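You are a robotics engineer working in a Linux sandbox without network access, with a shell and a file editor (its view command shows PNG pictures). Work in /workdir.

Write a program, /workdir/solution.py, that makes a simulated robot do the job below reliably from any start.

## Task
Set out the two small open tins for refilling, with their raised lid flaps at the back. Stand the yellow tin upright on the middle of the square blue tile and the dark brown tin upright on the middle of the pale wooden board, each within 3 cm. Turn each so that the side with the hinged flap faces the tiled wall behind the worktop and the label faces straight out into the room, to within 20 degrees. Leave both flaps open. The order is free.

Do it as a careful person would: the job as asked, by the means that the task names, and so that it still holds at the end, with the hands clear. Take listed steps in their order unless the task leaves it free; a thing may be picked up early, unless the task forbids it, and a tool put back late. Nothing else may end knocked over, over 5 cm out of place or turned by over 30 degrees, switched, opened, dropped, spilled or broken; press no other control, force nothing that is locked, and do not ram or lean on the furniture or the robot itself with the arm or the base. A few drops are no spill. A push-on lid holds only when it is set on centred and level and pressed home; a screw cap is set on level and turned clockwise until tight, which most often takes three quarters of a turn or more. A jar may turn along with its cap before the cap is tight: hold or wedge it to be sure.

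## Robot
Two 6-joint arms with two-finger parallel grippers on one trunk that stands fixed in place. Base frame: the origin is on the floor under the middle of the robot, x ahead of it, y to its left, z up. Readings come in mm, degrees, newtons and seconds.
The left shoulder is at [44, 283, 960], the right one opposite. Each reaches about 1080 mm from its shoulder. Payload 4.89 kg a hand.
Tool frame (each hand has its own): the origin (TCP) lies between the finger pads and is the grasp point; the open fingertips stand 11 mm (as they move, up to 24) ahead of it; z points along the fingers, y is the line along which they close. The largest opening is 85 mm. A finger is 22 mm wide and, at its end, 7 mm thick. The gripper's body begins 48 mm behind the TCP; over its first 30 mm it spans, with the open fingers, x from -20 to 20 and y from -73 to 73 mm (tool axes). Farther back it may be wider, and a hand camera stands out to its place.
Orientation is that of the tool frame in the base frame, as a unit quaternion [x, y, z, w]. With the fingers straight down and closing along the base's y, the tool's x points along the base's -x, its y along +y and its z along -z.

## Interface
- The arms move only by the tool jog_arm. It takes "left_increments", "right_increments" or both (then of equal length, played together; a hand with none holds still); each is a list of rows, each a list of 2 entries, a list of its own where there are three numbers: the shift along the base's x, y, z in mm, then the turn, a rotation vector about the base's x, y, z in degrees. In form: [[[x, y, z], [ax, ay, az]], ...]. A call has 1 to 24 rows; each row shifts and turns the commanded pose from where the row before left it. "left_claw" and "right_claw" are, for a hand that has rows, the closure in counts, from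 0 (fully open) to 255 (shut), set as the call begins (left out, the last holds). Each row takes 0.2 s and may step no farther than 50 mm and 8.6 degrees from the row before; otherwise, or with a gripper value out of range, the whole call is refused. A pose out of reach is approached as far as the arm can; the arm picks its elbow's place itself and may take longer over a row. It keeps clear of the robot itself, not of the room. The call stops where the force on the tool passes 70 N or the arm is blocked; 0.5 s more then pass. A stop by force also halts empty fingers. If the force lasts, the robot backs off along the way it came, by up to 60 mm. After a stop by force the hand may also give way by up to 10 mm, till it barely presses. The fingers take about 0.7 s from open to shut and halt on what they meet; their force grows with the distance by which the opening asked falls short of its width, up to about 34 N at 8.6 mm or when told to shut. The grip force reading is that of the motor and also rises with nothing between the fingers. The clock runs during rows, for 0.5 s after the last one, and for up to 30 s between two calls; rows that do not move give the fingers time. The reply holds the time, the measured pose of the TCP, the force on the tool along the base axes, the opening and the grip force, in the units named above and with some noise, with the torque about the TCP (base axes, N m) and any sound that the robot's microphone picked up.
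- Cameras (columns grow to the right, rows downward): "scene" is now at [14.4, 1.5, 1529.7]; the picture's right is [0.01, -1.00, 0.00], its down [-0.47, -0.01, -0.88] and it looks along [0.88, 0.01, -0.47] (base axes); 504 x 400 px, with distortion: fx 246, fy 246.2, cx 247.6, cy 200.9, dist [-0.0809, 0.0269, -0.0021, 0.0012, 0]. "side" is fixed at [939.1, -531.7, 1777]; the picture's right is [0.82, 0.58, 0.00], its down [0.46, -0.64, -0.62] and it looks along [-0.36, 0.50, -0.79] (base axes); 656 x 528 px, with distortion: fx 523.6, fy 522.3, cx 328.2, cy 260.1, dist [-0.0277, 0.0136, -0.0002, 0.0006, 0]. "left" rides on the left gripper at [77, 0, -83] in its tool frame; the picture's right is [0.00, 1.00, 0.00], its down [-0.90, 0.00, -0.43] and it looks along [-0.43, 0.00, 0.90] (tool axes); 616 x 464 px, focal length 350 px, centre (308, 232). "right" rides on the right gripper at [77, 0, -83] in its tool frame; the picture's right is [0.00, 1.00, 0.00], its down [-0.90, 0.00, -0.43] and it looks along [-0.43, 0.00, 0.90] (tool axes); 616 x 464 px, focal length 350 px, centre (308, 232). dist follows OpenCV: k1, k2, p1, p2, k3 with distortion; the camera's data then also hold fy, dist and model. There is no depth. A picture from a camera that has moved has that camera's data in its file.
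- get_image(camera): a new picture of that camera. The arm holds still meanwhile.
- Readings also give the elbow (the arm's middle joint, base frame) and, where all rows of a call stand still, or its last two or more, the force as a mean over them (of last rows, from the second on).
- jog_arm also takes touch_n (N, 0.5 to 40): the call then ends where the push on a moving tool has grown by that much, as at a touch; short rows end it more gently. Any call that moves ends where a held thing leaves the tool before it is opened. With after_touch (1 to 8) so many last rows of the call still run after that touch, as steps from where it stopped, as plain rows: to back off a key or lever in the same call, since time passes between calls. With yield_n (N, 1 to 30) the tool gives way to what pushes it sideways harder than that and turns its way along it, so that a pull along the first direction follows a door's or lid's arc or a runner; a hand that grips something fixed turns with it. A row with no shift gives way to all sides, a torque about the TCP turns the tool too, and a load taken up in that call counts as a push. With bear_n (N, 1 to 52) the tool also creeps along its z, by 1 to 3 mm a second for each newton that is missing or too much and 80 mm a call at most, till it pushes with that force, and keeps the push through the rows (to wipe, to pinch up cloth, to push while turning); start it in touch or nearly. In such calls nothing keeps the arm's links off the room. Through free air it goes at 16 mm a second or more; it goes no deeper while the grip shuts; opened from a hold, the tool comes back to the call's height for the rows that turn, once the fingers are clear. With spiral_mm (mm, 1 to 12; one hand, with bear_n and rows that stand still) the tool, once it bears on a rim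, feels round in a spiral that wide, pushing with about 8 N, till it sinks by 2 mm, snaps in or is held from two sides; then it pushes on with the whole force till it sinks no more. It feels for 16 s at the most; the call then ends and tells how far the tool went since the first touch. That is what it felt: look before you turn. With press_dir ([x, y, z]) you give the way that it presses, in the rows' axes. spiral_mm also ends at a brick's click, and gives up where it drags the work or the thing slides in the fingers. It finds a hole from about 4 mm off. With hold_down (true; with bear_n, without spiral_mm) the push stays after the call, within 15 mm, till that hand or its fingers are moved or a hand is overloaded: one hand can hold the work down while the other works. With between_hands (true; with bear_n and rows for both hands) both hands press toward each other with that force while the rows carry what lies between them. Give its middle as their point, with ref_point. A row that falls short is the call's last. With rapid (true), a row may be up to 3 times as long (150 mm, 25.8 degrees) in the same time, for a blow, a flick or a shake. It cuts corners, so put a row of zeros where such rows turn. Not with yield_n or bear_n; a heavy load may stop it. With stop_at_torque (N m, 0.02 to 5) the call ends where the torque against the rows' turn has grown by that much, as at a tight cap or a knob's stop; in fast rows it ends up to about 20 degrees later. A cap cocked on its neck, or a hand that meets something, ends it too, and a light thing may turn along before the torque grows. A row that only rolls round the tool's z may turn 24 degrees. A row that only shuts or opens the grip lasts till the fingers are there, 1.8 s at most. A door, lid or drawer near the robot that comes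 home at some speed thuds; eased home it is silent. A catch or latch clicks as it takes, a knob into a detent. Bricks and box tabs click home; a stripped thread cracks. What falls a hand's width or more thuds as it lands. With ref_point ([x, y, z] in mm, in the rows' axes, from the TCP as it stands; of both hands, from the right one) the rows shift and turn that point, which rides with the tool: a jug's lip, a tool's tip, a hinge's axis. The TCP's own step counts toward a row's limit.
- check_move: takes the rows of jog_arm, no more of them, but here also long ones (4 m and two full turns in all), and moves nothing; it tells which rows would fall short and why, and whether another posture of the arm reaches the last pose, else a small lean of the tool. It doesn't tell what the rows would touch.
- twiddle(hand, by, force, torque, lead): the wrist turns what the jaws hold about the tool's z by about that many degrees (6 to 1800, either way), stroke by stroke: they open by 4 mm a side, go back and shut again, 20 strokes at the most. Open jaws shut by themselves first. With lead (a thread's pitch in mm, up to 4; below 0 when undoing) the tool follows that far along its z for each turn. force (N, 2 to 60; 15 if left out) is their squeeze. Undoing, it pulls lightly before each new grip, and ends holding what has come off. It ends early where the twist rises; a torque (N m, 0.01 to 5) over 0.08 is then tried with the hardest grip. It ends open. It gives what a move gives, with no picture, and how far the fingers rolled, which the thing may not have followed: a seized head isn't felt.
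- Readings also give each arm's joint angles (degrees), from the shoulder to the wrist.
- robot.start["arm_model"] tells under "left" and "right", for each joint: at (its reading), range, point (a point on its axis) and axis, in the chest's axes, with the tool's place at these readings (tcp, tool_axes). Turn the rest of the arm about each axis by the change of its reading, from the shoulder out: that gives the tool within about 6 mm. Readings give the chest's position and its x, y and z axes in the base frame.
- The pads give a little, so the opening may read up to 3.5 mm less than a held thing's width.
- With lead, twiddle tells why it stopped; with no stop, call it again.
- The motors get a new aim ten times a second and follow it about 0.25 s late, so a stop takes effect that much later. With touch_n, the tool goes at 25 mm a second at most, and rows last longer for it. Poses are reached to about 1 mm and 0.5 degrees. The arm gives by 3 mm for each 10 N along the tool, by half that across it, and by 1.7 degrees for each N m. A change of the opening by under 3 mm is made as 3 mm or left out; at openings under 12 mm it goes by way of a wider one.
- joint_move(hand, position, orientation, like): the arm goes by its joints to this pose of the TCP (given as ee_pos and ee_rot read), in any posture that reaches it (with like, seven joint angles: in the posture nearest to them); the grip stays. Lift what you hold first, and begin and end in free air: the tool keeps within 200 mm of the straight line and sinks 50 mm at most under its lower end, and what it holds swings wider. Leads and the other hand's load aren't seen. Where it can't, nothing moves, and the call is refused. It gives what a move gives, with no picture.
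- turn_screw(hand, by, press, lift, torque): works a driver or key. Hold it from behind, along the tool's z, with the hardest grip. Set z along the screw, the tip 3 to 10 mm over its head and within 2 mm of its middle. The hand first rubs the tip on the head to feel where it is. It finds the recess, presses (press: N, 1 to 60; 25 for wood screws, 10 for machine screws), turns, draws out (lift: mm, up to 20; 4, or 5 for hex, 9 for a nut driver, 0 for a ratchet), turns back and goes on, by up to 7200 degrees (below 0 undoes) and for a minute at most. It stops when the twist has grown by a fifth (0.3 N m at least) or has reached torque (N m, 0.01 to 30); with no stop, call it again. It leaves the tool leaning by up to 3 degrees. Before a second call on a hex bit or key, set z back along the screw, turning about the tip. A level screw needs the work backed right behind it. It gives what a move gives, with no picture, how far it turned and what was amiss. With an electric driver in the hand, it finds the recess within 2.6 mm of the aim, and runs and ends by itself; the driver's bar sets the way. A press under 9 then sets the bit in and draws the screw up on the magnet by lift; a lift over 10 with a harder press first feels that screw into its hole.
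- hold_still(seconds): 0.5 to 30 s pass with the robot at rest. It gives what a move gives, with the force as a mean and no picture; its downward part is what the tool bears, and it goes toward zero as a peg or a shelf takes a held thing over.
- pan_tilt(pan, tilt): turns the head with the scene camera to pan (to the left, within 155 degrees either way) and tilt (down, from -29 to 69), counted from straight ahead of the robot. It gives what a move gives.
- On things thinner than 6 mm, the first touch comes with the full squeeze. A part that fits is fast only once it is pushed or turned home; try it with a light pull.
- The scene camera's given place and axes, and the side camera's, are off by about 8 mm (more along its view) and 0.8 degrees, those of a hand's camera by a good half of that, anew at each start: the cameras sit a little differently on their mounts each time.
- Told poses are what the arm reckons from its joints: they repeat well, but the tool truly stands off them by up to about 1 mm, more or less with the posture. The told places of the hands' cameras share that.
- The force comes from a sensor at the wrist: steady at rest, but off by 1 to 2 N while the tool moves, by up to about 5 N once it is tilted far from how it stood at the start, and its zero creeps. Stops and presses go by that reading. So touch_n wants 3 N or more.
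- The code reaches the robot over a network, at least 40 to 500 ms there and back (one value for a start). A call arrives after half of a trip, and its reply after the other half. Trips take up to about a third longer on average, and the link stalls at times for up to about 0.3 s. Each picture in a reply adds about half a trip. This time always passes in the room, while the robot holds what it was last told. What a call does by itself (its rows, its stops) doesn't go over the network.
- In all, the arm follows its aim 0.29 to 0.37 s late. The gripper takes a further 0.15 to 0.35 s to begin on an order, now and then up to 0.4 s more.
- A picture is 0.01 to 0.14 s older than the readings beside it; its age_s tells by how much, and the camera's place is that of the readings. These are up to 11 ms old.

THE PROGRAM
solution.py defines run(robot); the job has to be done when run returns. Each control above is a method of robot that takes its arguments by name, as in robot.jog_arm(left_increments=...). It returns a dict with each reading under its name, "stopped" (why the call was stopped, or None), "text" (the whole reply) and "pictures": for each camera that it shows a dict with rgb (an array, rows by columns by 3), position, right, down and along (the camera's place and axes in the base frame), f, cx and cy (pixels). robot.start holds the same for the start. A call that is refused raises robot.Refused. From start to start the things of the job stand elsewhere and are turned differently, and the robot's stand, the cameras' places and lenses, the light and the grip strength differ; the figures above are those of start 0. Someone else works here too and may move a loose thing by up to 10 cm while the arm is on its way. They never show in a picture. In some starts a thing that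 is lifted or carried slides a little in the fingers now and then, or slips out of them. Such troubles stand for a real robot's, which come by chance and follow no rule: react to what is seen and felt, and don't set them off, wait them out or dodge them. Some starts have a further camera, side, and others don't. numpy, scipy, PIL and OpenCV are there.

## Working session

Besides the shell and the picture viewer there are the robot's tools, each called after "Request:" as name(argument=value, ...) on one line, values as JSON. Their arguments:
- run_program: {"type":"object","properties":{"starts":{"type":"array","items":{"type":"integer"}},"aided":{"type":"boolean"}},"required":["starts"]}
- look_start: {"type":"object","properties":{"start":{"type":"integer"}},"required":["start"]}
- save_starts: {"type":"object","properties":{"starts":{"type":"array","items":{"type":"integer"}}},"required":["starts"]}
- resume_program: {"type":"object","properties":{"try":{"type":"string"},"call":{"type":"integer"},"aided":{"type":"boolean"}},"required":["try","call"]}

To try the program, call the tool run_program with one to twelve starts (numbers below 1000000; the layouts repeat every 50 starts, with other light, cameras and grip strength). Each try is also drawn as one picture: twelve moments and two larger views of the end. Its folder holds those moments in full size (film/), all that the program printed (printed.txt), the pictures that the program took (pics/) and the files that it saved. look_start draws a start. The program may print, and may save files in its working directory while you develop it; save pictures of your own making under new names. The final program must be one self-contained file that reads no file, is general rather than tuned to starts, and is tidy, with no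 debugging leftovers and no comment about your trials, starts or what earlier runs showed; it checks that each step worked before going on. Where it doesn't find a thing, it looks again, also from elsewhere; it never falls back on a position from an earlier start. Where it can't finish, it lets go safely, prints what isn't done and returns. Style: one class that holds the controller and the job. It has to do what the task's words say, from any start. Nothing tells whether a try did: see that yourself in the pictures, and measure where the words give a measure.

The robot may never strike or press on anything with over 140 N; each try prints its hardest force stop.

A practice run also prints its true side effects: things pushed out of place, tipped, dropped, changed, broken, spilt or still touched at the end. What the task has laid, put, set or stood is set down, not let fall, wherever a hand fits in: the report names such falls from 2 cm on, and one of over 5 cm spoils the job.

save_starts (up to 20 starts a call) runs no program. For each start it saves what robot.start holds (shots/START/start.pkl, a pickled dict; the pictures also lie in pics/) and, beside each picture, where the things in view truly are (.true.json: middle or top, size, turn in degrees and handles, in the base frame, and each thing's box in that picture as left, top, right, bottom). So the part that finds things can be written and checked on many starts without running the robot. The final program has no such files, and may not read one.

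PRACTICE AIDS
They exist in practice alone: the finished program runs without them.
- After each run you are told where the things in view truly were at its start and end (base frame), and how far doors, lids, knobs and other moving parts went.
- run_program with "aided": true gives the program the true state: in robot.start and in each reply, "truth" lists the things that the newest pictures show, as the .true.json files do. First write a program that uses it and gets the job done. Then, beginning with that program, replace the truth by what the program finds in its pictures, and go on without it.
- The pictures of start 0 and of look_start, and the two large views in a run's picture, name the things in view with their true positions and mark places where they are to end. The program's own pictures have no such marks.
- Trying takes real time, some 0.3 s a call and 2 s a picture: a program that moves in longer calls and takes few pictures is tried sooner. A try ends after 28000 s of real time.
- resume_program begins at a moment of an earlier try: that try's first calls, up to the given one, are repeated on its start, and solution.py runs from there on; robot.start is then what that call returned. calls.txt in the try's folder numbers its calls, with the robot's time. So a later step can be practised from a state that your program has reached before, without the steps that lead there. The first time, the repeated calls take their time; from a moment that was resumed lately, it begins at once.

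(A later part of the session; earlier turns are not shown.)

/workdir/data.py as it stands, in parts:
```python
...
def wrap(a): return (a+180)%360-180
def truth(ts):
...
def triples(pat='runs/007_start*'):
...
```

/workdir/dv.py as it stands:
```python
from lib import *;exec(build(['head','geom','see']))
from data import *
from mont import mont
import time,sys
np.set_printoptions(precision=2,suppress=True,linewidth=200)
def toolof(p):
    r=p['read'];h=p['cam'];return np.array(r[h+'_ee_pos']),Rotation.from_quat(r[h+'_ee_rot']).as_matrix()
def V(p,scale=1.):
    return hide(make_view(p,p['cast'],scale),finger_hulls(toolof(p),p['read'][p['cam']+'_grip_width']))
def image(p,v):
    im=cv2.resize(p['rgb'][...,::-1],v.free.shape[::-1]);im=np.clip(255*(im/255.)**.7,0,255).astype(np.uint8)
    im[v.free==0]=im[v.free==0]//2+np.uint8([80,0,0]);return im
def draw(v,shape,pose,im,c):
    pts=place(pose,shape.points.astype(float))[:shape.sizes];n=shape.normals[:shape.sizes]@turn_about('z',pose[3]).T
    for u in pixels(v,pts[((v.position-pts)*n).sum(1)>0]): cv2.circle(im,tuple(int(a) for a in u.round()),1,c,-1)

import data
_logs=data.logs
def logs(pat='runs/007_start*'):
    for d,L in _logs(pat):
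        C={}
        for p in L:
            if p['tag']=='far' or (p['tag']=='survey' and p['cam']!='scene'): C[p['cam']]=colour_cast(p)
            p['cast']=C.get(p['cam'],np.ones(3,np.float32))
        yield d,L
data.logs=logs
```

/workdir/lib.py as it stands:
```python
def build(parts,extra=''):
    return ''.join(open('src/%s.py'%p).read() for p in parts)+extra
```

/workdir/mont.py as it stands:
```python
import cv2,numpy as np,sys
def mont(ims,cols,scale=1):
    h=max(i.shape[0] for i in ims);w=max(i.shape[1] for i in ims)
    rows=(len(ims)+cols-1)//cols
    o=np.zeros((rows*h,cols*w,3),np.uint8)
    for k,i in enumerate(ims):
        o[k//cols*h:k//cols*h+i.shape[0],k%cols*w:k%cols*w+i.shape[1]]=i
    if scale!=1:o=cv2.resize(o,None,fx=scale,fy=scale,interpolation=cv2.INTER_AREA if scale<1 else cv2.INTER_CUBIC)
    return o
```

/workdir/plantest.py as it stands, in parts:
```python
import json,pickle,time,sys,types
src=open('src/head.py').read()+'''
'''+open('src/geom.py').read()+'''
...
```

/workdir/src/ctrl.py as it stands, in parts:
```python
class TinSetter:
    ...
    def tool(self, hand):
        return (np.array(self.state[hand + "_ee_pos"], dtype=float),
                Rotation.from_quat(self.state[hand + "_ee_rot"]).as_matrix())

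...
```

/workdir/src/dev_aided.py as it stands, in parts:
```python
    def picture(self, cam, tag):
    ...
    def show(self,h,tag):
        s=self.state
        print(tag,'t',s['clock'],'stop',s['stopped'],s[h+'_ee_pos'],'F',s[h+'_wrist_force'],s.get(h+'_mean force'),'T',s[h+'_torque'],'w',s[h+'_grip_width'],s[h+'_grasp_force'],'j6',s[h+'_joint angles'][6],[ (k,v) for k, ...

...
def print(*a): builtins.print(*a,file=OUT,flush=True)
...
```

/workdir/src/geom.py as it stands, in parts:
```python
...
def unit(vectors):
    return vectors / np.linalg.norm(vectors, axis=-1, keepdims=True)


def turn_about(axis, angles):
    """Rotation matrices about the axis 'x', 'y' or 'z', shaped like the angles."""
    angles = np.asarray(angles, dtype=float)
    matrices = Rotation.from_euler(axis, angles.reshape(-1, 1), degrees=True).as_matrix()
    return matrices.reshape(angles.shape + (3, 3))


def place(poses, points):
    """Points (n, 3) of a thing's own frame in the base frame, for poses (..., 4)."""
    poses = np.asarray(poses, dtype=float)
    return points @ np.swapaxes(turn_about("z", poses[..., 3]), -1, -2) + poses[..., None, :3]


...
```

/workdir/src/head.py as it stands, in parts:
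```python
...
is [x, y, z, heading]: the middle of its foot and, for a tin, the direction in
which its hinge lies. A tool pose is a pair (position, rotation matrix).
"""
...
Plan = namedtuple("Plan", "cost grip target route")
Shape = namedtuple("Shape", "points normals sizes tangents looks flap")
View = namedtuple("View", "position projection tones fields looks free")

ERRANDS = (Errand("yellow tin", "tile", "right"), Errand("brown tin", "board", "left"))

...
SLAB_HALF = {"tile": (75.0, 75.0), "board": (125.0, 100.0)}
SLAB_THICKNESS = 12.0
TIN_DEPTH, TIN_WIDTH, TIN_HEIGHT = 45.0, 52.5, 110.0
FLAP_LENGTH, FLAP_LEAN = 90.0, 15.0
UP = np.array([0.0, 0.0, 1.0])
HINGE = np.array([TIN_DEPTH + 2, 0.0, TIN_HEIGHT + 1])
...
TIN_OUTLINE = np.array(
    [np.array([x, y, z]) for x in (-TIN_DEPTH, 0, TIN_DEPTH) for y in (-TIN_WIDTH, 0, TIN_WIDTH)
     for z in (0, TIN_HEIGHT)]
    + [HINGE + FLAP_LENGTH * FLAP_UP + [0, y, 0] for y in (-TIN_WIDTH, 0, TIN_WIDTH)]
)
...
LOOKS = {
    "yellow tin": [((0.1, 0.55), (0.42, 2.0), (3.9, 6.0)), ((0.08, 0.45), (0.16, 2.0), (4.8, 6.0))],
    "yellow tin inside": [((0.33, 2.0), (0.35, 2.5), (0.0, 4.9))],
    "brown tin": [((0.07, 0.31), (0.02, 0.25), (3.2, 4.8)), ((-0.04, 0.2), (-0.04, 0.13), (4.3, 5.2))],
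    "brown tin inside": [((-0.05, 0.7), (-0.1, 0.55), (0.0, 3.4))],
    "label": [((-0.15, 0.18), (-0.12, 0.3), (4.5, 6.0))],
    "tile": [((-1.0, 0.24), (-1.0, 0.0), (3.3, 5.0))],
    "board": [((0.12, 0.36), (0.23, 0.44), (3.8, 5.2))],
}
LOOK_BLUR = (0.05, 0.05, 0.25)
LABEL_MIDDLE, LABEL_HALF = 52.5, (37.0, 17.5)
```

```bash
cd /workdir && python - <<'E'
s=open('src/head.py').read()
s=s.replace('''Shape = namedtuple("Shape", "points normals sizes tangents looks flap")
View = namedtuple("View", "position projection tones fields looks free")
''','''Shape = namedtuple("Shape", "points normals tangents looks lean")
View = namedtuple("View", "position projection fields looks free")
Fit = namedtuple("Fit", "pose lean score margin weakest")
''')
import re
s=re.sub(r'    "\w+ tin inside".*\n','',s)
s=s.replace('''(3.8, 5.2))],
''','''(3.8, 5.2))],
    "worktop": [((0.28, 0.85), (0.05, 0.45), (2.7, 4.2))],
    "worktop front": [((0.3, 1.2), (0.2, 1.2), (4.0, 5.6))],
''')
s+='''LEANS = (FLAP_LEAN, 7.0, -1.0, -10.0, -20.0, -32.0, -45.0)
'''
open('src/head.py','w').write(s)
E
cat > src/see.py <<'E'


# ---------------------------------------------------------------- seeing
#
# A thing is a set of flat panels. It is found where a picture has edges along
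# the panels' borders, and smooth surfaces of the right colour within them.

def panel(middle, along, up, look, spacing):
    """Border and face samples of a rectangle with these half sides, which faces along x up."""
    normal = np.cross(along, up)
    counts = [max(2, round(2 * np.linalg.norm(half) / spacing)) for half in (along, up)]
    across, upward = (np.linspace(-half, half, 2 * count + 1)[1::2] for half, count in zip((along, up), counts))
    borders = [(middle + 0.92 * step + side * other, normal, steps[1] - steps[0])
               for steps, other in ((across, up), (upward, along)) for side in (1, -1) for step in steps]
    faces = [(middle + one + two, normal / np.prod(counts), list(LOOKS).index(look))
             for one, two in product(across, upward) if look]
    return borders, faces


def make_shape(panels, shown, lean=None):
    """Join panels, of whose area one usually sees the share shown."""
    borders, faces = (sum(column, []) for column in zip(*panels))
    points, normals, extras = zip(*borders, *faces)
    area = shown * np.linalg.norm(normals[len(borders):], axis=1).sum()
    return Shape(np.float32(points), np.float32(normals / area), np.float32(extras[:len(borders)]),
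                 np.float32(extras[len(borders):]), lean)


def tin_shape(name, spacing, lean=FLAP_LEAN):
    back, left = np.diag([TIN_DEPTH - 0.5, TIN_WIDTH - 0.5, 0.0])[:2]
    waist = TIN_HEIGHT / 2 * UP
    borders, faces = panel(waist - back, -left, waist, name, spacing)
    beside_label = [face for face in faces if abs(face[0][2] - LABEL_MIDDLE) > LABEL_HALF[1] + 4]
    panels = [(borders, beside_label), panel(2 * waist, back, left, None, spacing),
              panel(LABEL_MIDDLE * UP - back, -LABEL_HALF[0] * unit(left), LABEL_HALF[1] * UP, "label", spacing)]
    panels += [panel(waist + out, along, waist, name, spacing)
               for out, along in ((back, left), (left, -back), (-left, back))]
    outer, _, up = turn_about("y", lean).T
    half = FLAP_LENGTH / 2 * up
    panels += [panel(HINGE + half + 3 * side * outer, side * left, half, name, spacing) for side in (1, -1)]
    return make_shape(panels, 0.22, lean)


def slab_shape(name, spacing):
    along, across = np.diag(SLAB_HALF[name] + (0.0,))[:2]
    return make_shape([panel(SLAB_THICKNESS * UP, along, across, name, spacing)], 0.5)


def edge_shape(spacing):
    """A stretch of the worktop's front edge; x points to the wall."""
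    back, left, down = np.diag([20.0, 300.0, -15.0])
    borders, faces = panel(down, left, down, "worktop front", spacing)
    upper_edge = [border for border in borders if border[0][2] == 0]
    return make_shape([(upper_edge, faces), ([], panel(back, back / 2, left, "worktop", spacing)[1])], 0.4)


def colour_cast(picture):
    """The tint of a hand camera at its lookout, where grey fingers and the wall fill the last rows."""
    rows = np.float32(picture["rgb"][-len(picture["rgb"]) // 8:]).reshape(-1, 3) + 1
    rows = rows[rows.max(axis=1) <= np.median(rows.max(axis=1))]
    return np.median(rows / rows.mean(axis=1, keepdims=True), axis=0)


def make_view(picture, cast, scale=1.0):
    """A picture made ready for matching: its edge directions, sharp to blurred, and a map for each look."""
    rgb = cv2.resize(np.float32(picture["rgb"]) / cast, None, fx=scale, fy=scale, interpolation=cv2.INTER_AREA)
    red, green, blue = np.moveaxis(np.log(cv2.GaussianBlur(rgb, (0, 0), 0.9) + 6), -1, 0)
    tones = np.dstack([red - green, green - blue, (red + green + blue) / 3])
    across, down = (cv2.Sobel(tones * np.float32([2, 1, 1]), cv2.CV_32F, *order, scale=1 / 8)
                    for order in ((1, 0), (0, 1)))
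    field = np.dstack([(down ** 2 - across ** 2).sum(-1), -2 * (across * down).sum(-1)])
    field /= (across ** 2 + down ** 2).sum(-1, keepdims=True) + FAINT ** 2
    fields = [cv2.GaussianBlur(field, (0, 0), blur) for blur in (0.7, 1.5, 3.0)]

    tones = cv2.GaussianBlur(tones, (0, 0), 1.0)
    rough = cv2.GaussianBlur(np.linalg.norm(fields[0], axis=-1), (0, 0), 1.5)
    looks = [np.max([(np.minimum(tones - low, high - tones) / LOOK_BLUR).min(-1)
                     for low, high in map(np.transpose, ranges)], axis=0).clip(-1, 1) + 1.5 * (0.3 - rough)
             for ranges in LOOKS.values()]

    lens = np.array([[picture["f"], 0, picture["cx"]], [0, picture["f"], picture["cy"]], [0, 0, 1 / scale]])
    axes = np.array([picture["right"], picture["down"], picture["along"]])
    free = np.pad(np.ones(np.subtract(red.shape, 4), np.uint8), 2)
    return View(np.array(picture["position"]), scale * lens @ axes, fields, np.float32(np.vstack(looks)), free)


def pixels(view, points):
    image = (points - view.position) @ view.projection.T
    return image[:, :2] / np.maximum(image[:, 2:], 10.0)


def hide(view, hulls):
    """The view without what lies in or behind the convex hulls of these sets of points."""
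    free = view.free.copy()
    for points in hulls:
        outline = cv2.convexHull(np.int32(pixels(view, points)))
        cv2.fillConvexPoly(free, outline, 0)
        cv2.polylines(free, [outline], True, 0, 8)
    return view._replace(free=free)


def finger_hulls(tool, opening):
    corners = np.array([[x, opening / 2 + y, z] for x in (-13, 13)
                        for y, z in ((-3, 22), (10, 22), (-3, -35), (37, -35))])
    return [corners * [1, side, 1] @ tool[1].T + tool[0] for side in (1, -1)]


def support(view, shape, poses, blur):
    """For each pose: how well the picture agrees with it (about -1 to 1), and how much of it shows."""
    turn = turn_about("z", poses[:, 3])
    eye = np.float32((view.position - poses[:, :3])[:, None] @ turn)[:, 0]
    lens = np.float32(view.projection @ turn).transpose(1, 0, 2)
    u, v, depth = lens @ shape.points.T - (lens * eye).sum(-1, keepdims=True)
    depth = np.maximum(depth, 10.0)
    u, v = u / depth, v / depth
    seen = np.maximum(eye @ shape.normals.T - (shape.normals * shape.points).sum(1), 0)
    seen *= cv2.remap(view.free, u, v, cv2.INTER_NEAREST)
    if shape.lean is not None:
        near, far = (np.float32((points - HINGE) @ turn_about("y", shape.lean)).T for points in (shape.points, eye))
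        share = near[0] / (near[0] - far[0, :, None] + 1e-3)
        aside, up = (near[k] + share * (far[k, :, None] - near[k]) for k in (1, 2))
        seen *= (share < 0) | (share > 1) | (np.abs(aside) > TIN_WIDTH) | (up < 0) | (up > FLAP_LENGTH)
    border, face = np.s_[:, :len(shape.tangents)], np.s_[:, len(shape.tangents):]

    du, dv, slope = lens @ shape.tangents.T
    du, dv = du - u[border] * slope, dv - v[border] * slope
    length = np.sqrt(du * du + dv * dv) + 1e-3
    field = cv2.remap(view.fields[blur], u[border], v[border], cv2.INTER_LINEAR)
    aligned = (field[..., 0] * (du * du - dv * dv) + field[..., 1] * 2 * du * dv) / length ** 2
    length *= seen[border] > 0
    edges = (length * aligned).sum(1) / (length.sum(1) + 1e-3)

    matched = cv2.remap(view.looks, u[face], v[face] + shape.looks * len(view.free), cv2.INTER_NEAREST)
    area = seen[face] / np.linalg.norm(eye - shape.points.mean(0), axis=1, keepdims=True)
    colours = (area * matched).sum(1) / (area.sum(1) + 1e-3)
    return (1 - CW) * edges + CW * colours, area.sum(1)


def pooled(agreement, shown):
    """One score from several views (first axis); it grows with how much of the thing they show."""
    return (1 + SCANT) * (agreement * shown).mean(0) / (shown.mean(0) + SCANT)


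def evidence(views, shape, poses, blur=0):
    batches = np.array_split(poses, len(poses) // 1000 + 1)
    table = np.array([np.hstack([support(view, shape, batch, blur) for batch in batches]) for view in views])
    return pooled(table[:, 0], table[:, 1])


def climb(view, shape, poses):
    """From each of these poses to the nearest best fit in one view."""
    moves = np.array([(x, y, 0, turn * 0.8) for x, y, turn in product((0, 1, -1), repeat=3)])
    for step, blur in ((6.0, 2), (6.0, 2), (3.0, 1), (3.0, 1), (1.5, 0), (1.5, 0)):
        tried = poses[:, None] + step * moves
        scores = evidence([view], shape, tried.reshape(-1, 4), blur).reshape(len(poses), -1)
        poses = tried[np.arange(len(poses)), scores.argmax(1)]
    return poses


def differ(poses, pose, period=360.0):
    """Whether poses are clearly other than this one, for a thing that repeats after so many degrees."""
    offset = poses - pose
    turn = wrap(offset[..., 3] * 360 / period) * period / 360
    return (np.hypot(offset[..., 0], offset[..., 1]) > 28) | (np.abs(turn) > 22)


def pose_grid(*ranges):
    return np.stack(np.meshgrid(*ranges), axis=-1).reshape(-1, 4)


def locate(views, rough_shape, shapes, grid, period=360.0):
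    """The best fit of one of the shapes to all views, searched from a grid of poses.

    Each view is fitted by itself at the end, as a camera's told place is a little off.
    """
    rest = grid[np.argsort(-evidence(views, rough_shape, grid, blur=2))[:3000]]
    seeds = []
    while len(rest) and len(seeds) < 24:
        seeds.append(rest[0])
        rest = rest[differ(rest, rest[0], period)]
    fits = []
    for shape in shapes:
        poses = np.array([climb(view, shape, np.array(seeds)) for view in views])
        agreement, shown = np.swapaxes([support(view, shape, each, 0) for view, each in zip(views, poses)], 0, 1)
        alone = pooled(agreement[None], shown[None])
        weights = alone.clip(1e-3)[..., None] ** 3
        scores = pooled(agreement, shown) - (0.02 if shape is not shapes[0] else 0.0)
        fits += [Fit(pose, shape.lean, score, 0.0, weakest)
                 for pose, score, weakest in zip((weights * poses).sum(0) / weights.sum(0), scores, alone.min(0))]
    best = max(fits, key=lambda fit: fit.score)
    rival = max((fit.score for fit in fits if differ(fit.pose, best.pose, period)), default=0.0)
    return best._replace(margin=best.score - rival)
FAINT=0.035;CW=0.35;SCANT=0.35
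E
sed -i 's/shape.sizes/len(shape.tangents)/g' dv.py
cat > t7.py <<'E'
exec(open('dv.py').read())
A=np.arange;out={}
def err(f,t,per=360): 
    d=f.pose-t;d[3]=wrap(d[3]*360/per)*per/360;return d[[0,1,3]]
def row(f,t,per=360): return np.r_[f.score,f.margin,f.weakest,err(f,t,per),f.lean or 0]
for n,cam,P,t in triples():
    name,base,per=('brown tin','board',180) if cam=='left' else ('yellow tin','tile',90)
    t0=time.time()
    vs=[V(p) for p in P];y0=vs[0].position[1]
    fe=locate(vs[:1],edge_shape(20),[edge_shape(20)],pose_grid(A(500,800,4.),y0*.7,900,A(-12,13,1.5)))
    fr=fe.pose[0]
    shs=[tin_shape(name,22,l) for l in LEANS];shc=tin_shape(name,38)
    G=pose_grid(A(fr+20,fr+480,14.),A(y0-420,y0+420,14.),906,A(-180,180,12.))
    out.setdefault('edge',[]).append((n,row(fe,np.array([t.get('front',685),fe.pose[1],900,0]))))
    for k,w in(('far',vs[:1]),('side',vs[::2]),('near',vs[:2])):
        f=locate(w,shc,shs,G);out.setdefault(name+k,[]).append((n,row(f,t[name])))
    w=[hide(v,[place(f.pose,TIN_OUTLINE)]) for v in vs[:2]]
    G=pose_grid(A(fr+20,fr+480,12.),A(y0-420,y0+420,12.),900,A(0,per,7.5))
    b=locate(w,slab_shape(base,30),[slab_shape(base,12)],G,per);out.setdefault(base,[]).append((n,row(b,t[base],per)))
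print(time.time()-t0)
for k,r in out.items():
    a=np.array([x[1] for x in r]);print(k,len(a),'score,margin,weakest,dx,dy,dh,lean');print(np.percentile(a,[0,50,100],axis=0))
    for j in np.argsort(a[:,1])[:2]: print('   ',r[j][0],a[j])
    for j in np.flatnonzero((a[:,-1]!=15)&('tin' in k)): print('   lean',r[j][0],a[j])
E
python t7.py
```

```text
1.7959175109863281
edge 54 score,margin,weakest,dx,dy,dh,lean
[[  0.69   0.22   0.69 -10.     0.    -1.2    0.  ]
 [  0.91   0.49   0.91   1.     0.     0.     0.  ]
 [  0.97   0.67   0.97  10.     0.     0.     0.  ]]
    007_start16/3 [0.78 0.22 0.78 0.5  0.   0.   0.  ]
    007_start18/3 [ 0.76  0.28  0.76 -1.5   0.    0.    0.  ]
yellow tinfar 28 score,margin,weakest,dx,dy,dh,lean
[[  0.7    0.11   0.7  -14.5   -4.2   -1.6   15.  ]
 [  0.88   0.32   0.88   1.5    1.1    0.    15.  ]
 [  0.99   0.39   0.99  19.    13.     1.6   15.  ]]
    007_start9/2 [ 0.7   0.11  0.7  -4.5   9.4   0.4  15.  ]
    007_start17/0 [ 0.8   0.13  0.8  -2.5  -2.5  -0.4  15.  ]
yellow tinside 28 score,margin,weakest,dx,dy,dh,lean
[[  0.69   0.16   0.58 -11.46  -5.08  -1.85  15.  ]
 [  0.87   0.33   0.84   0.86   0.8    0.    15.  ]
 [  0.99   0.45   0.99  13.72  11.99   1.6   15.  ]]
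    007_start17/0 [ 0.8   0.16  0.79 -3.97 -0.29 -0.4  15.  ]
    007_start18/3 [ 0.87  0.2   0.85  4.   -0.21  1.13 15.  ]
yellow tinnear 28 score,margin,weakest,dx,dy,dh,lean
[[  0.67   0.17   0.62 -13.62  -3.7   -1.6   15.  ]
 [  0.88   0.34   0.85   1.47   0.36   0.18  15.  ]
 [  1.01   0.42   0.99  13.91   9.72   1.4   15.  ]]
    007_start9/2 [ 0.67  0.17  0.64 -4.35  7.6   0.4  15.  ]
    007_start12/2 [ 0.87  0.18  0.85  1.56  9.72  0.   15.  ]
tile 28 score,margin,weakest,dx,dy,dh,lean
[[  0.54   0.34   0.53 -13.33  -5.38  -1.3    0.  ]
 [  0.71   0.44   0.69  -4.89   0.13   0.03   0.  ]
 [  1.11   0.57   1.09   8.35  12.36   1.2    0.  ]]
    007_start16/2 [ 0.62  0.34  0.59 -2.76 -0.15 -0.1   0.  ]
    007_start10/2 [ 0.72  0.35  0.69 -4.61 -1.65 -0.9   0.  ]
brown tinfar 26 score,margin,weakest,dx,dy,dh,lean
[[  0.57   0.14   0.57 -13.   -16.7   -2.    -1.  ]
 [  0.74   0.21   0.74   1.25  -1.9    0.    15.  ]
 [  0.96   0.26   0.96  14.5    6.3    2.    15.  ]]
    007_start17/3 [ 0.77  0.14  0.77  1.5   6.3  -1.2  15.  ]
    007_start10/1 [  0.57   0.15   0.57 -13.    -8.7    1.4   15.  ]
   lean 007_start16/3 [ 0.7   0.25  0.72  1.   -9.2   0.4  -1.  ]
brown tinside 26 score,margin,weakest,dx,dy,dh,lean
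[[  0.57   0.06   0.57 -10.25 -11.16  -1.6   -1.  ]
 [  0.76   0.27   0.72   1.22  -1.11   0.    15.  ]
 [  0.93   0.39   0.9   12.71   6.3    1.4   15.  ]]
    007_start16/1 [ 0.69  0.06  0.63  1.42 -8.8  -0.53 15.  ]
    007_start15/1 [ 0.82  0.16  0.79  5.15  3.2  -0.   15.  ]
   lean 007_start16/3 [ 0.66  0.31  0.63 -1.45 -8.59  0.4  -1.  ]
   lean 007_start16/4 [  0.75   0.32   0.74   9.15 -10.89   0.32   7.  ]
brown tinnear 26 score,margin,weakest,dx,dy,dh,lean
[[  0.54   0.17   0.51 -11.73 -12.11  -1.2   -1.  ]
 [  0.8    0.27   0.73   0.59  -1.21   0.    15.  ]
 [  0.89   0.36   0.83  13.66   7.15   1.4   15.  ]]
    007_start10/1 [  0.54   0.17   0.51 -11.73  -6.17   1.4   15.  ]
    007_start8/1 [ 0.66  0.18  0.62 -2.5   4.29 -0.51 15.  ]
   lean 007_start16/3 [ 0.72  0.25  0.72  0.18 -9.2   0.4  -1.  ]
board 26 score,margin,weakest,dx,dy,dh,lean
[[  0.82   0.18   0.78 -19.5  -11.93  -0.52   0.  ]
 [  1.03   0.32   0.98  -2.06   1.16   0.     0.  ]
 [  1.11   0.4    1.11   7.    13.61   0.2    0.  ]]
    007_start10/4 [  0.82   0.18   0.78 -13.63  -1.7    0.     0.  ]
    007_start8/3 [0.92 0.21 0.89 1.26 6.26 0.   0.  ]
```

```bash
cd /workdir && python - <<'E'
s=open('src/see.py').read()
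s=s.replace('''    return make_shape([panel(SLAB_THICKNESS * UP, along, across, name, spacing)], 0.5)
''','''    waist = SLAB_THICKNESS / 2 * UP
    sides = [panel(waist + out, side, waist, None, spacing)
             for out, side in ((along, across), (across, -along), (-along, -across), (-across, along))]
    return make_shape([panel(2 * waist, along, across, name, spacing)] + sides, 0.5)
''')
open('src/see.py','w').write(s)
E
cat > t8.py <<'E'
exec(open('dv.py').read())
ims=[]
for n,cam,P,t in triples('runs/007_start16'):
    if n[4:] not in('start16/4','start16/1'): continue
    name='brown tin'
    for p in P:
        v=V(p);im=image(p,v);o=[]
        for l in LEANS[:5]:
            sh=tin_shape(name,22,l);q=climb(v,sh,t[name][None]);o.append(evidence([v],sh,q)[0])
            if l in(15,-1): draw(v,tin_shape(name,10,l),q[0],im,(0,255,0) if l==15 else (0,0,255))
        print(n,np.array(o));ims.append(im[30:350,50:450])
cv2.imwrite('v/a.png',mont(ims,3,1.4))
E
python t8.py; python t7.py | grep -A3 -E "^(tile|board)"
```

```text
007_start16/1 [0.65 0.56 0.51 0.5  0.44]
007_start16/1 [0.66 0.62 0.59 0.56 0.48]
007_start16/1 [0.75 0.64 0.54 0.51 0.45]
007_start16/4 [0.73 0.75 0.74 0.7  0.65]
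007_start16/4 [0.75 0.84 0.81 0.77 0.69]
007_start16/4 [0.72 0.81 0.77 0.72 0.64]
tile 28 score,margin,weakest,dx,dy,dh,lean
[[  0.54   0.27   0.52 -10.76  -5.4   -1.36   0.  ]
 [  0.7    0.43   0.67  -3.24   0.65  -0.06   0.  ]
 [  1.1    0.69   1.07   7.37  10.91   1.07   0.  ]]
--
board 26 score,margin,weakest,dx,dy,dh,lean
[[  0.81   0.15   0.8  -15.9  -11.2   -1.2    0.  ]
 [  0.98   0.27   0.92  -1.72   0.85   0.     0.  ]
 [  1.1    0.31   1.09   8.41  11.93   0.53   0.  ]]
```

View /workdir/v/a.png

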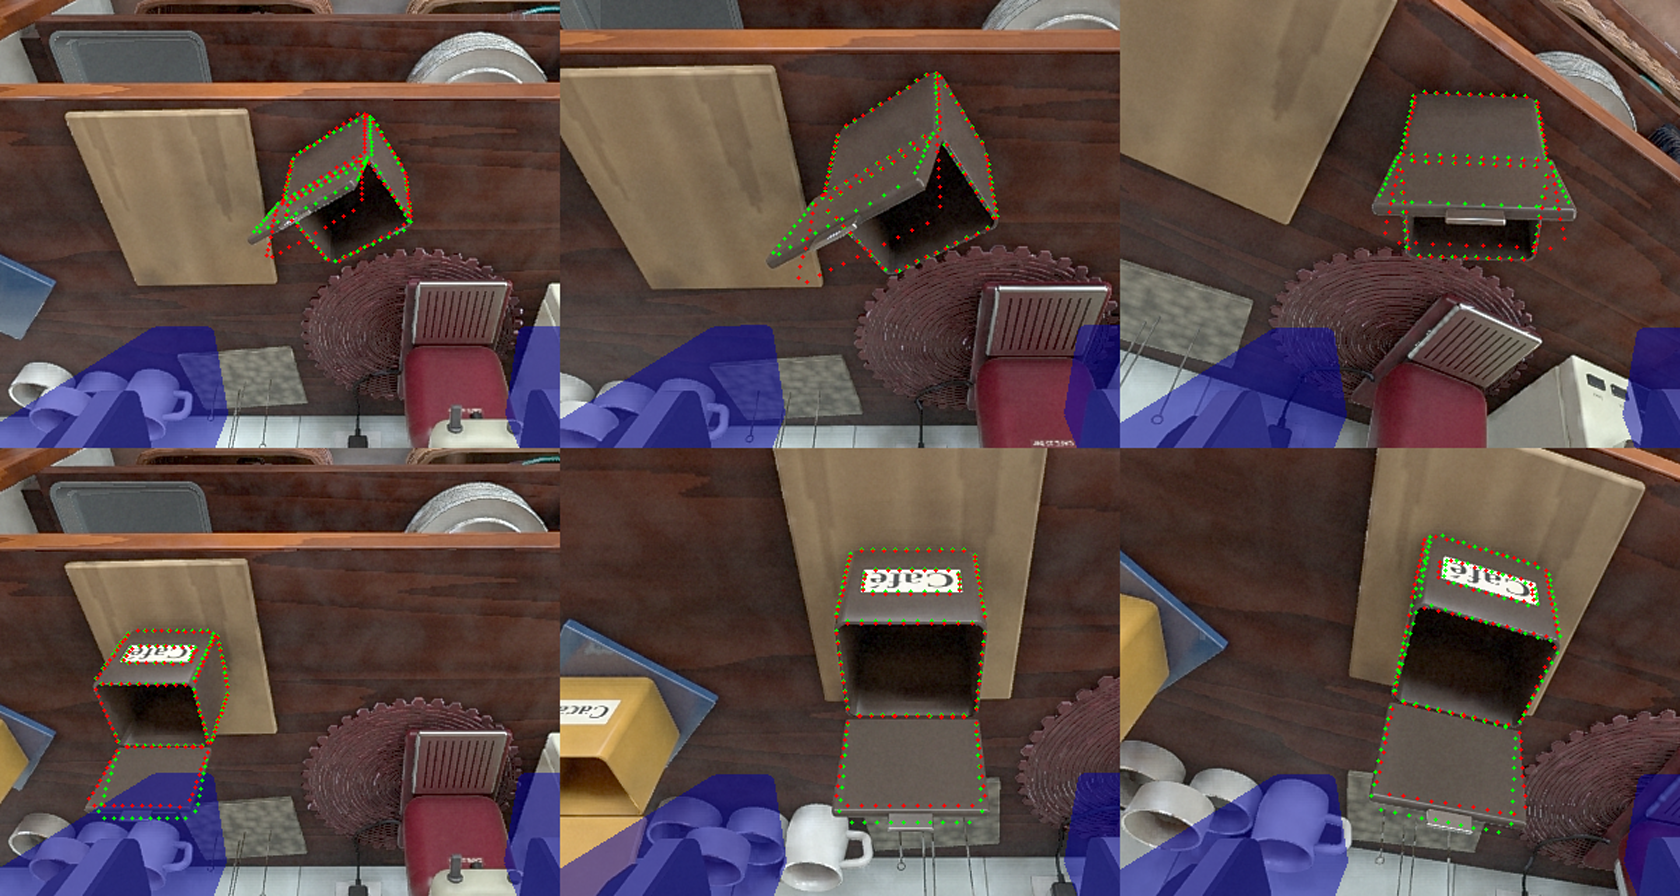

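```bash
cd /workdir && cat > t10.py <<'E'
exec(open('dv.py').read())
A=np.arange;rows=[];ims=[]
SC=float(sys.argv[1])
for pat in('runs/00[56]_start*','runs/007_start*'):
  for d,L in logs(pat):
    t={};exp={}
    for k,p in enumerate(L):
        if p['tag']=='gate': exp=dict(t)
        t.update(truth(p['truth']))
        if p['tag']!='hover': continue
        name='brown tin' if p['cam']=='left' else 'yellow tin'
        v=V(p,SC);e=exp[name]+[6,-5,0,1.5];t0=time.time()
        G=e+pose_grid(A(-112,113,7.),A(-112,113,7.),0,A(-18,19,6.))
        f=locate([v],tin_shape(name,22),[tin_shape(name,12,-1 if d[4:]=='start16' and name[0]=='b' and k>20 else 15)],G)
        er=f.pose-t[name];er[3]=wrap(er[3]);mv=t[name]-exp[name]
        ag,sh=support(v,tin_shape(name,12),f.pose[None],0)
        rows.append(np.r_[f.score,f.margin,er[[0,1,3]],sh])
        if f.score<.56 or f.margin<.12 or np.abs(er).max()>9 or np.abs(mv).max()>3:
            print(d,k,name,rows[-1],'moved',mv)
            im=image(p,v);draw(v,tin_shape(name,8),f.pose,im,(0,255,0));ims.append(im)
print(len(rows),time.time()-t0);print(np.percentile(rows,[0,10,50,90,100],axis=0))
cv2.imwrite('v/a.png',mont(ims[:15],5))
E
python t10.py .5
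```

```text
005_start22 4 yellow tin [ 0.1   0.08 -4.   -3.5   1.5   0.15] moved [0. 0. 0. 0.]Traceback (most recent call last):
  File "/workdir/t10.py", line 12, in <module>
    v=V(p,SC);e=exp[name]+[6,-5,0,1.5];t0=time.time()
  File "<string>", line 9, in V
  File "<string>", line 7, in toolof
KeyError: 'scene_ee_pos'
```

View /workdir/v/a.png

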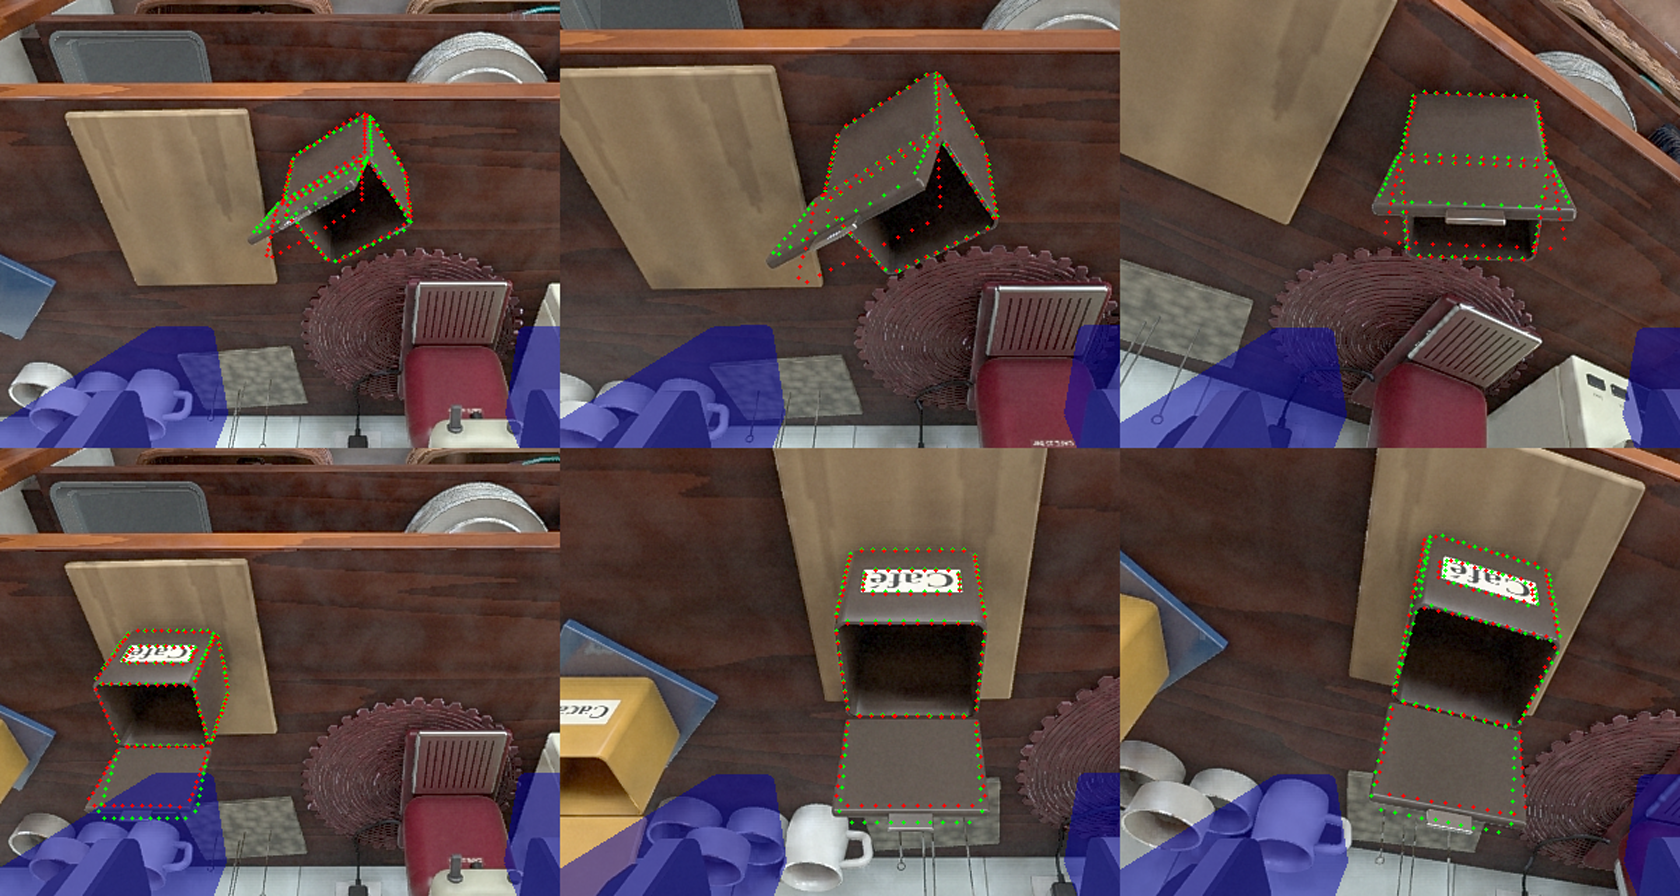

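```bash
cd /workdir && sed -i "s/if p\['tag'\]!='hover': continue/if p['tag']!='hover' or p['cam']=='scene': continue/" t10.py && python t10.py .5
```

```text
005_start22 4 yellow tin [ 0.1   0.08 -4.   -3.5   1.5   0.15] moved [0. 0. 0. 0.]
005_start22 16 yellow tin [ 0.28  0.01  6.    0.5  -2.1   0.26] moved [0. 0. 0. 0.]
005_start22 28 brown tin [ 0.43  0.29  0.5  -1.    0.3   0.24] moved [0. 0. 0. 0.]
005_start22 40 brown tin [ 0.53  0.29  0.5  -1.    2.7   0.25] moved [0. 0. 0. 0.]
005_start22 52 brown tin [0.53 0.29 2.   0.5  0.3  0.24] moved [0. 0. 0. 0.]
006_start0 5 yellow tin [ 0.5   0.28 -6.5   0.5   0.3   0.32] moved [0. 0. 0. 0.]
006_start0 16 yellow tin [ 0.52  0.3  -5.5  -3.5   0.3   0.32] moved [0. 0. 0. 0.]
006_start0 28 brown tin [ 0.45  0.22  3.   -0.5   0.3   0.23] moved [0. 0. 0. 0.]
006_start1 5 yellow tin [ 0.55  0.44  3.   -5.    0.3   0.32] moved [0. 0. 0. 0.]
006_start1 16 yellow tin [ 0.56  0.38  3.   -5.    0.3   0.32] moved [0. 0. 0. 0.]
006_start1 28 brown tin [ 0.39  0.19 -2.5   3.5   1.5   0.28] moved [0. 0. 0. 0.]
006_start2 5 yellow tin [ 0.53  0.25  4.5  -6.5  -3.3   0.26] moved [0. 0. 0. 0.]
006_start2 17 brown tin [ 0.56  0.37  9.   -5.    2.1   0.32] moved [ 46. -35.   0.   9.]
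006_start2 23 brown tin [ 0.44  0.22  7.5  -3.5   0.3   0.27] moved [0. 0. 0. 0.]
006_start3 5 yellow tin [ 0.46  0.34  7.5  -5.   -3.3   0.38] moved [0. 0. 0. 0.]
006_start3 17 yellow tin [ 0.47  0.24  5.    0.5  -2.1   0.24] moved [0. 0. 0. 0.]
006_start3 29 brown tin [ 0.4   0.25  3.   -2.    0.3   0.24] moved [0. 0. 0. 0.]
006_start4 5 yellow tin [ 0.54  0.28 -5.    0.5   0.3   0.25] moved [0. 0. 0. 0.]
006_start5 17 brown tin [ 0.77  0.38  2.5  -1.5  -0.1   0.7 ] moved [ 2. 68.  0. -8.]
006_start6 5 yellow tin [ 0.53  0.29 -1.   -5.    0.3   0.29] moved [0. 0. 0. 0.]
006_start6 17 brown tin [ 0.36  0.2   9.    3.5  -0.9   0.39] moved [0. 0. 0. 0.]
006_start6 28 brown tin [ 0.43  0.3  10.5   2.   -0.9   0.4 ] moved [0. 0. 0. 0.]
006_start7 17 brown tin [ 0.56  0.35 -3.   -5.   -0.9   0.47] moved [44. 80.  0.  6.]
006_start7 23 brown tin [ 0.45  0.2  -4.   -6.5   0.3   0.29] moved [0. 0. 0. 0.]
007_start8 8 yellow tin [0.52 0.23 3.   5.   1.5  0.26] moved [0. 0. 0. 0.]
007_start8 17 brown tin [ 0.34  0.15 -1.    0.5   0.3   0.3 ] moved [0. 0. 0. 0.]
007_start9 8 yellow tin [ 0.34  0.26 -6.   -5.    2.7   0.32] moved [0. 0. 0. 0.]
007_start9 17 yellow tin [ 0.36  0.16 -4.    1.    0.3   0.22] moved [0. 0. 0. 0.]
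007_start9 26 brown tin [ 0.55  0.23  3.   -5.   -0.9   0.37] moved [0. 0. 0. 0.]
007_start10 8 yellow tin [  0.3    0.06 -16.5   20.5    5.1    0.15] moved [0. 0. 0. 0.]
007_start10 17 yellow tin [ 0.33  0.09 -1.   -1.    1.5   0.13] moved [0. 0. 0. 0.]
007_start10 26 brown tin [0.34 0.18 0.5  3.5  0.3  0.28] moved [0. 0. 0. 0.]
007_start11 8 yellow tin [ 0.4   0.2  -5.   -3.5   0.3   0.26] moved [0. 0. 0. 0.]
007_start11 17 brown tin [ 0.48  0.29  3.5  -1.   -0.9   0.37] moved [0. 0. 0. 0.]
007_start12 8 yellow tin [ 0.34  0.2   3.5  -8.    2.7   0.25] moved [0. 0. 0. 0.]
007_start12 17 brown tin [ 0.32  0.17  7.5  -6.5   0.3   0.29] moved [0. 0. 0. 0.]
007_start13 8 yellow tin [ 0.39  0.18 -1.    6.5   2.7   0.32] moved [0. 0. 0. 0.]
007_start13 17 brown tin [0.45 0.16 3.   0.5  0.3  0.3 ] moved [0. 0. 0. 0.]
007_start13 26 brown tin [0.51 0.25 3.   0.5  0.3  0.31] moved [0. 0. 0. 0.]
007_start14 8 yellow tin [0.55 0.37 2.   1.   0.3  0.31] moved [0. 0. 0. 0.]
007_start14 17 brown tin [ 0.48  0.27 -2.5   5.   -0.9   0.34] moved [0. 0. 0. 0.]
007_start15 8 yellow tin [0.51 0.3  5.   0.5  0.3  0.24] moved [0. 0. 0. 0.]
007_start15 17 brown tin [ 0.51  0.25  9.   -2.    1.5   0.26] moved [0. 0. 0. 0.]
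007_start16 17 brown tin [ 0.35  0.2  -2.   -5.   -0.9   0.21] moved [0. 0. 0. 0.]
007_start16 23 brown tin [ 0.37  0.26 -3.5  -5.    0.3   0.2 ] moved [0. 0. 0. 0.]
007_start17 8 yellow tin [0.43 0.25 0.5  3.5  1.5  0.3 ] moved [0. 0. 0. 0.]
007_start17 17 brown tin [0.5  0.25 3.   0.5  0.3  0.29] moved [0. 0. 0. 0.]
007_start18 8 yellow tin [ 0.51  0.38  0.5  -2.    0.3   0.35] moved [0. 0. 0. 0.]
007_start18 17 yellow tin [ 0.52  0.3   2.   -1.    0.3   0.24] moved [0. 0. 0. 0.]
007_start18 26 brown tin [ 0.5   0.22 -1.   -8.    1.5   0.25] moved [0. 0. 0. 0.]
007_start19 8 yellow tin [  0.58   0.4  -40.   -28.5    7.5    0.39] moved [0. 0. 0. 0.]
007_start19 23 brown tin [ 0.45  0.23  1.5  -1.    0.3   0.3 ] moved [0. 0. 0. 0.]
58 0.11449790000915527
[[  0.1    0.01 -40.   -28.5   -3.3    0.13]
 [  0.34   0.16  -5.    -5.45  -0.9    0.23]
 [  0.49   0.25   2.    -1.     0.3    0.3 ]
 [  0.57   0.38   7.5    3.5    2.28   0.38]
 [  0.77   0.44  10.5   20.5    7.5    0.7 ]]
```

View /workdir/v/a.png

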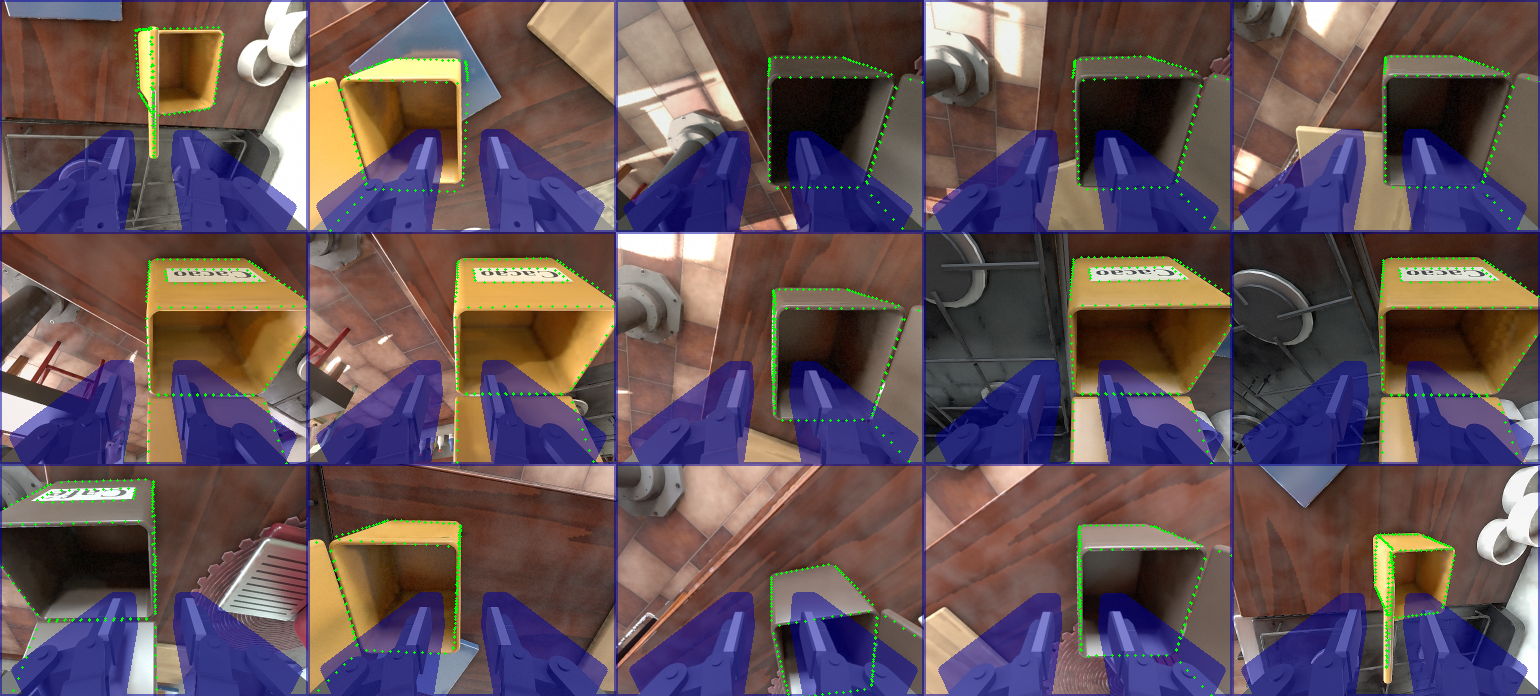

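```bash
cd /workdir && python - <<'E'
s=open('src/head.py').read()
s=s.replace('''[((0.1, 0.55), (0.42, 2.0), (3.9, 6.0)), ((0.08, 0.45), (0.16, 2.0), (4.8, 6.0))],
''','''[((-0.05, 0.55), (0.42, 2.0), (3.9, 6.0)), ((0.05, 0.45), (0.16, 2.0), (4.8, 6.0))],
    "yellow tin inside": [((0.15, 1.3), (0.35, 2.5), (2.0, 6.0))],
''').replace('''    "label":''','''    "brown tin inside": [((-0.05, 0.7), (-0.1, 0.55), (0.0, 3.3)), ((0.0, 0.33), (-0.02, 0.27), (0.0, 4.6))],
    "label":''')
open('src/head.py','w').write(s)
E
cat > t11.py <<'E'
exec(open('dv.py').read())
A=np.arange
src=open('src/see.py').read()
def setup(k):
    s=src
    if k in'bd': s=s.replace('back, left, None, spacing)','back, left, name + " inside", spacing)').replace('panels, 0.22,','panels, 0.28,')
    if k in'cd': s=s.replace('CW * colours, area.sum(1)','CW * colours, (area.sum(1)+((seen[border]>0)*np.linalg.norm(shape.tangents,axis=1)).sum(1)/np.linalg.norm(shape.tangents,axis=1).sum()/.5)/2')
    exec(s,globals())
setup(sys.argv[1]);SCANT=float(sys.argv[2])
rows=[];R2=[]
for pat in('runs/00[56]_start*','runs/007_start*'):
  for d,L in logs(pat):
    t={};exp={}
    for k,p in enumerate(L):
        if p['tag']=='gate': exp=dict(t)
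        t.update(truth(p['truth']))
        if p['tag']!='hover' or p['cam']=='scene' or (d,k) in(('007_start10',8),('007_start19',8)): continue
        name='brown tin' if p['cam']=='left' else 'yellow tin'
        v=V(p,.5);e=exp[name]+[6,-5,0,1.5]
        G=e+pose_grid(A(-112,113,7.),A(-112,113,7.),0,A(-18,19,6.))
        f=locate([v],tin_shape(name,22),[tin_shape(name,12,-1 if d[4:]=='start16' and name[0]=='b' and k>20 else 15)],G)
        er=f.pose-t[name];er[3]=wrap(er[3]);rows.append(np.r_[f.score,f.margin,f.score-f.margin,np.hypot(*er[:2]),abs(er[3])])
for n,cam,P,t in triples():
    name='brown tin' if cam=='left' else 'yellow tin'
    vs=[V(p) for p in P[:2]];y0=vs[0].position[1];fr=t.get('front',685)
    f=locate(vs,tin_shape(name,38),[tin_shape(name,22,l) for l in LEANS[:4]],pose_grid(A(fr+20,fr+480,14.),A(y0-420,y0+420,14.),906,A(-180,180,12.)))
    er=f.pose-t[name];er[3]=wrap(er[3]);R2.append(np.r_[f.score,f.margin,f.score-f.margin,np.hypot(*er[:2]),abs(er[3])])
print(sys.argv[1:],'hover',*np.percentile(rows,[0,10,50,100],axis=0).T);print('     survey',*np.percentile(R2,[0,10,50,100],axis=0).T)
E
export OMP_NUM_THREADS=1 OPENBLAS_NUM_THREADS=1; (python t11.py a .35; python t11.py b .35) & (python t11.py c .35; python t11.py d .35); wait
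```

```text
['c', '.35'] hover [0.35 0.49 0.66 0.83] [0.01 0.18 0.32 0.54] [0.12 0.19 0.28 0.59] [ 1.12  2.24  4.82 23.03] [0.1 0.3 0.9 3.3]
     survey [0.64 0.76 0.85 0.99] [0.16 0.22 0.3  0.42] [0.39 0.45 0.56 0.66] [ 0.46  2.76  6.91 16.15] [0.   0.   0.51 1.6 ]
['a', '.35'] hover [0.2  0.35 0.49 0.77] [0.06 0.17 0.25 0.44] [0.07 0.14 0.22 0.39] [ 1.12  2.06  5.06 10.69] [0.1 0.3 0.3 3.3]
     survey [0.55 0.72 0.83 1.01] [0.17 0.22 0.3  0.42] [0.37 0.41 0.53 0.68] [ 0.46  2.7   6.82 16.22] [0.   0.   0.47 1.6 ]
['d', '.35'] hover [0.46 0.52 0.65 0.78] [0.1  0.17 0.31 0.48] [0.15 0.24 0.33 0.58] [ 1.12  2.24  5.02 11.31] [0.1 0.3 0.9 3.3]
     survey [0.61 0.71 0.78 0.91] [0.14 0.17 0.31 0.4 ] [0.39 0.4  0.53 0.66] [ 0.46  2.16  6.63 16.36] [0.   0.   0.52 2.6 ]
['b', '.35'] hover [0.4  0.45 0.54 0.67] [0.03 0.13 0.24 0.41] [0.14 0.23 0.3  0.48] [ 0.71  1.69  5.12 12.17] [0.1 0.3 0.6 3.3]
     survey [0.57 0.7  0.78 0.92] [0.13 0.17 0.32 0.39] [0.34 0.39 0.51 0.63] [ 0.46  2.15  6.53 16.21] [0.   0.   0.5  1.93]
```

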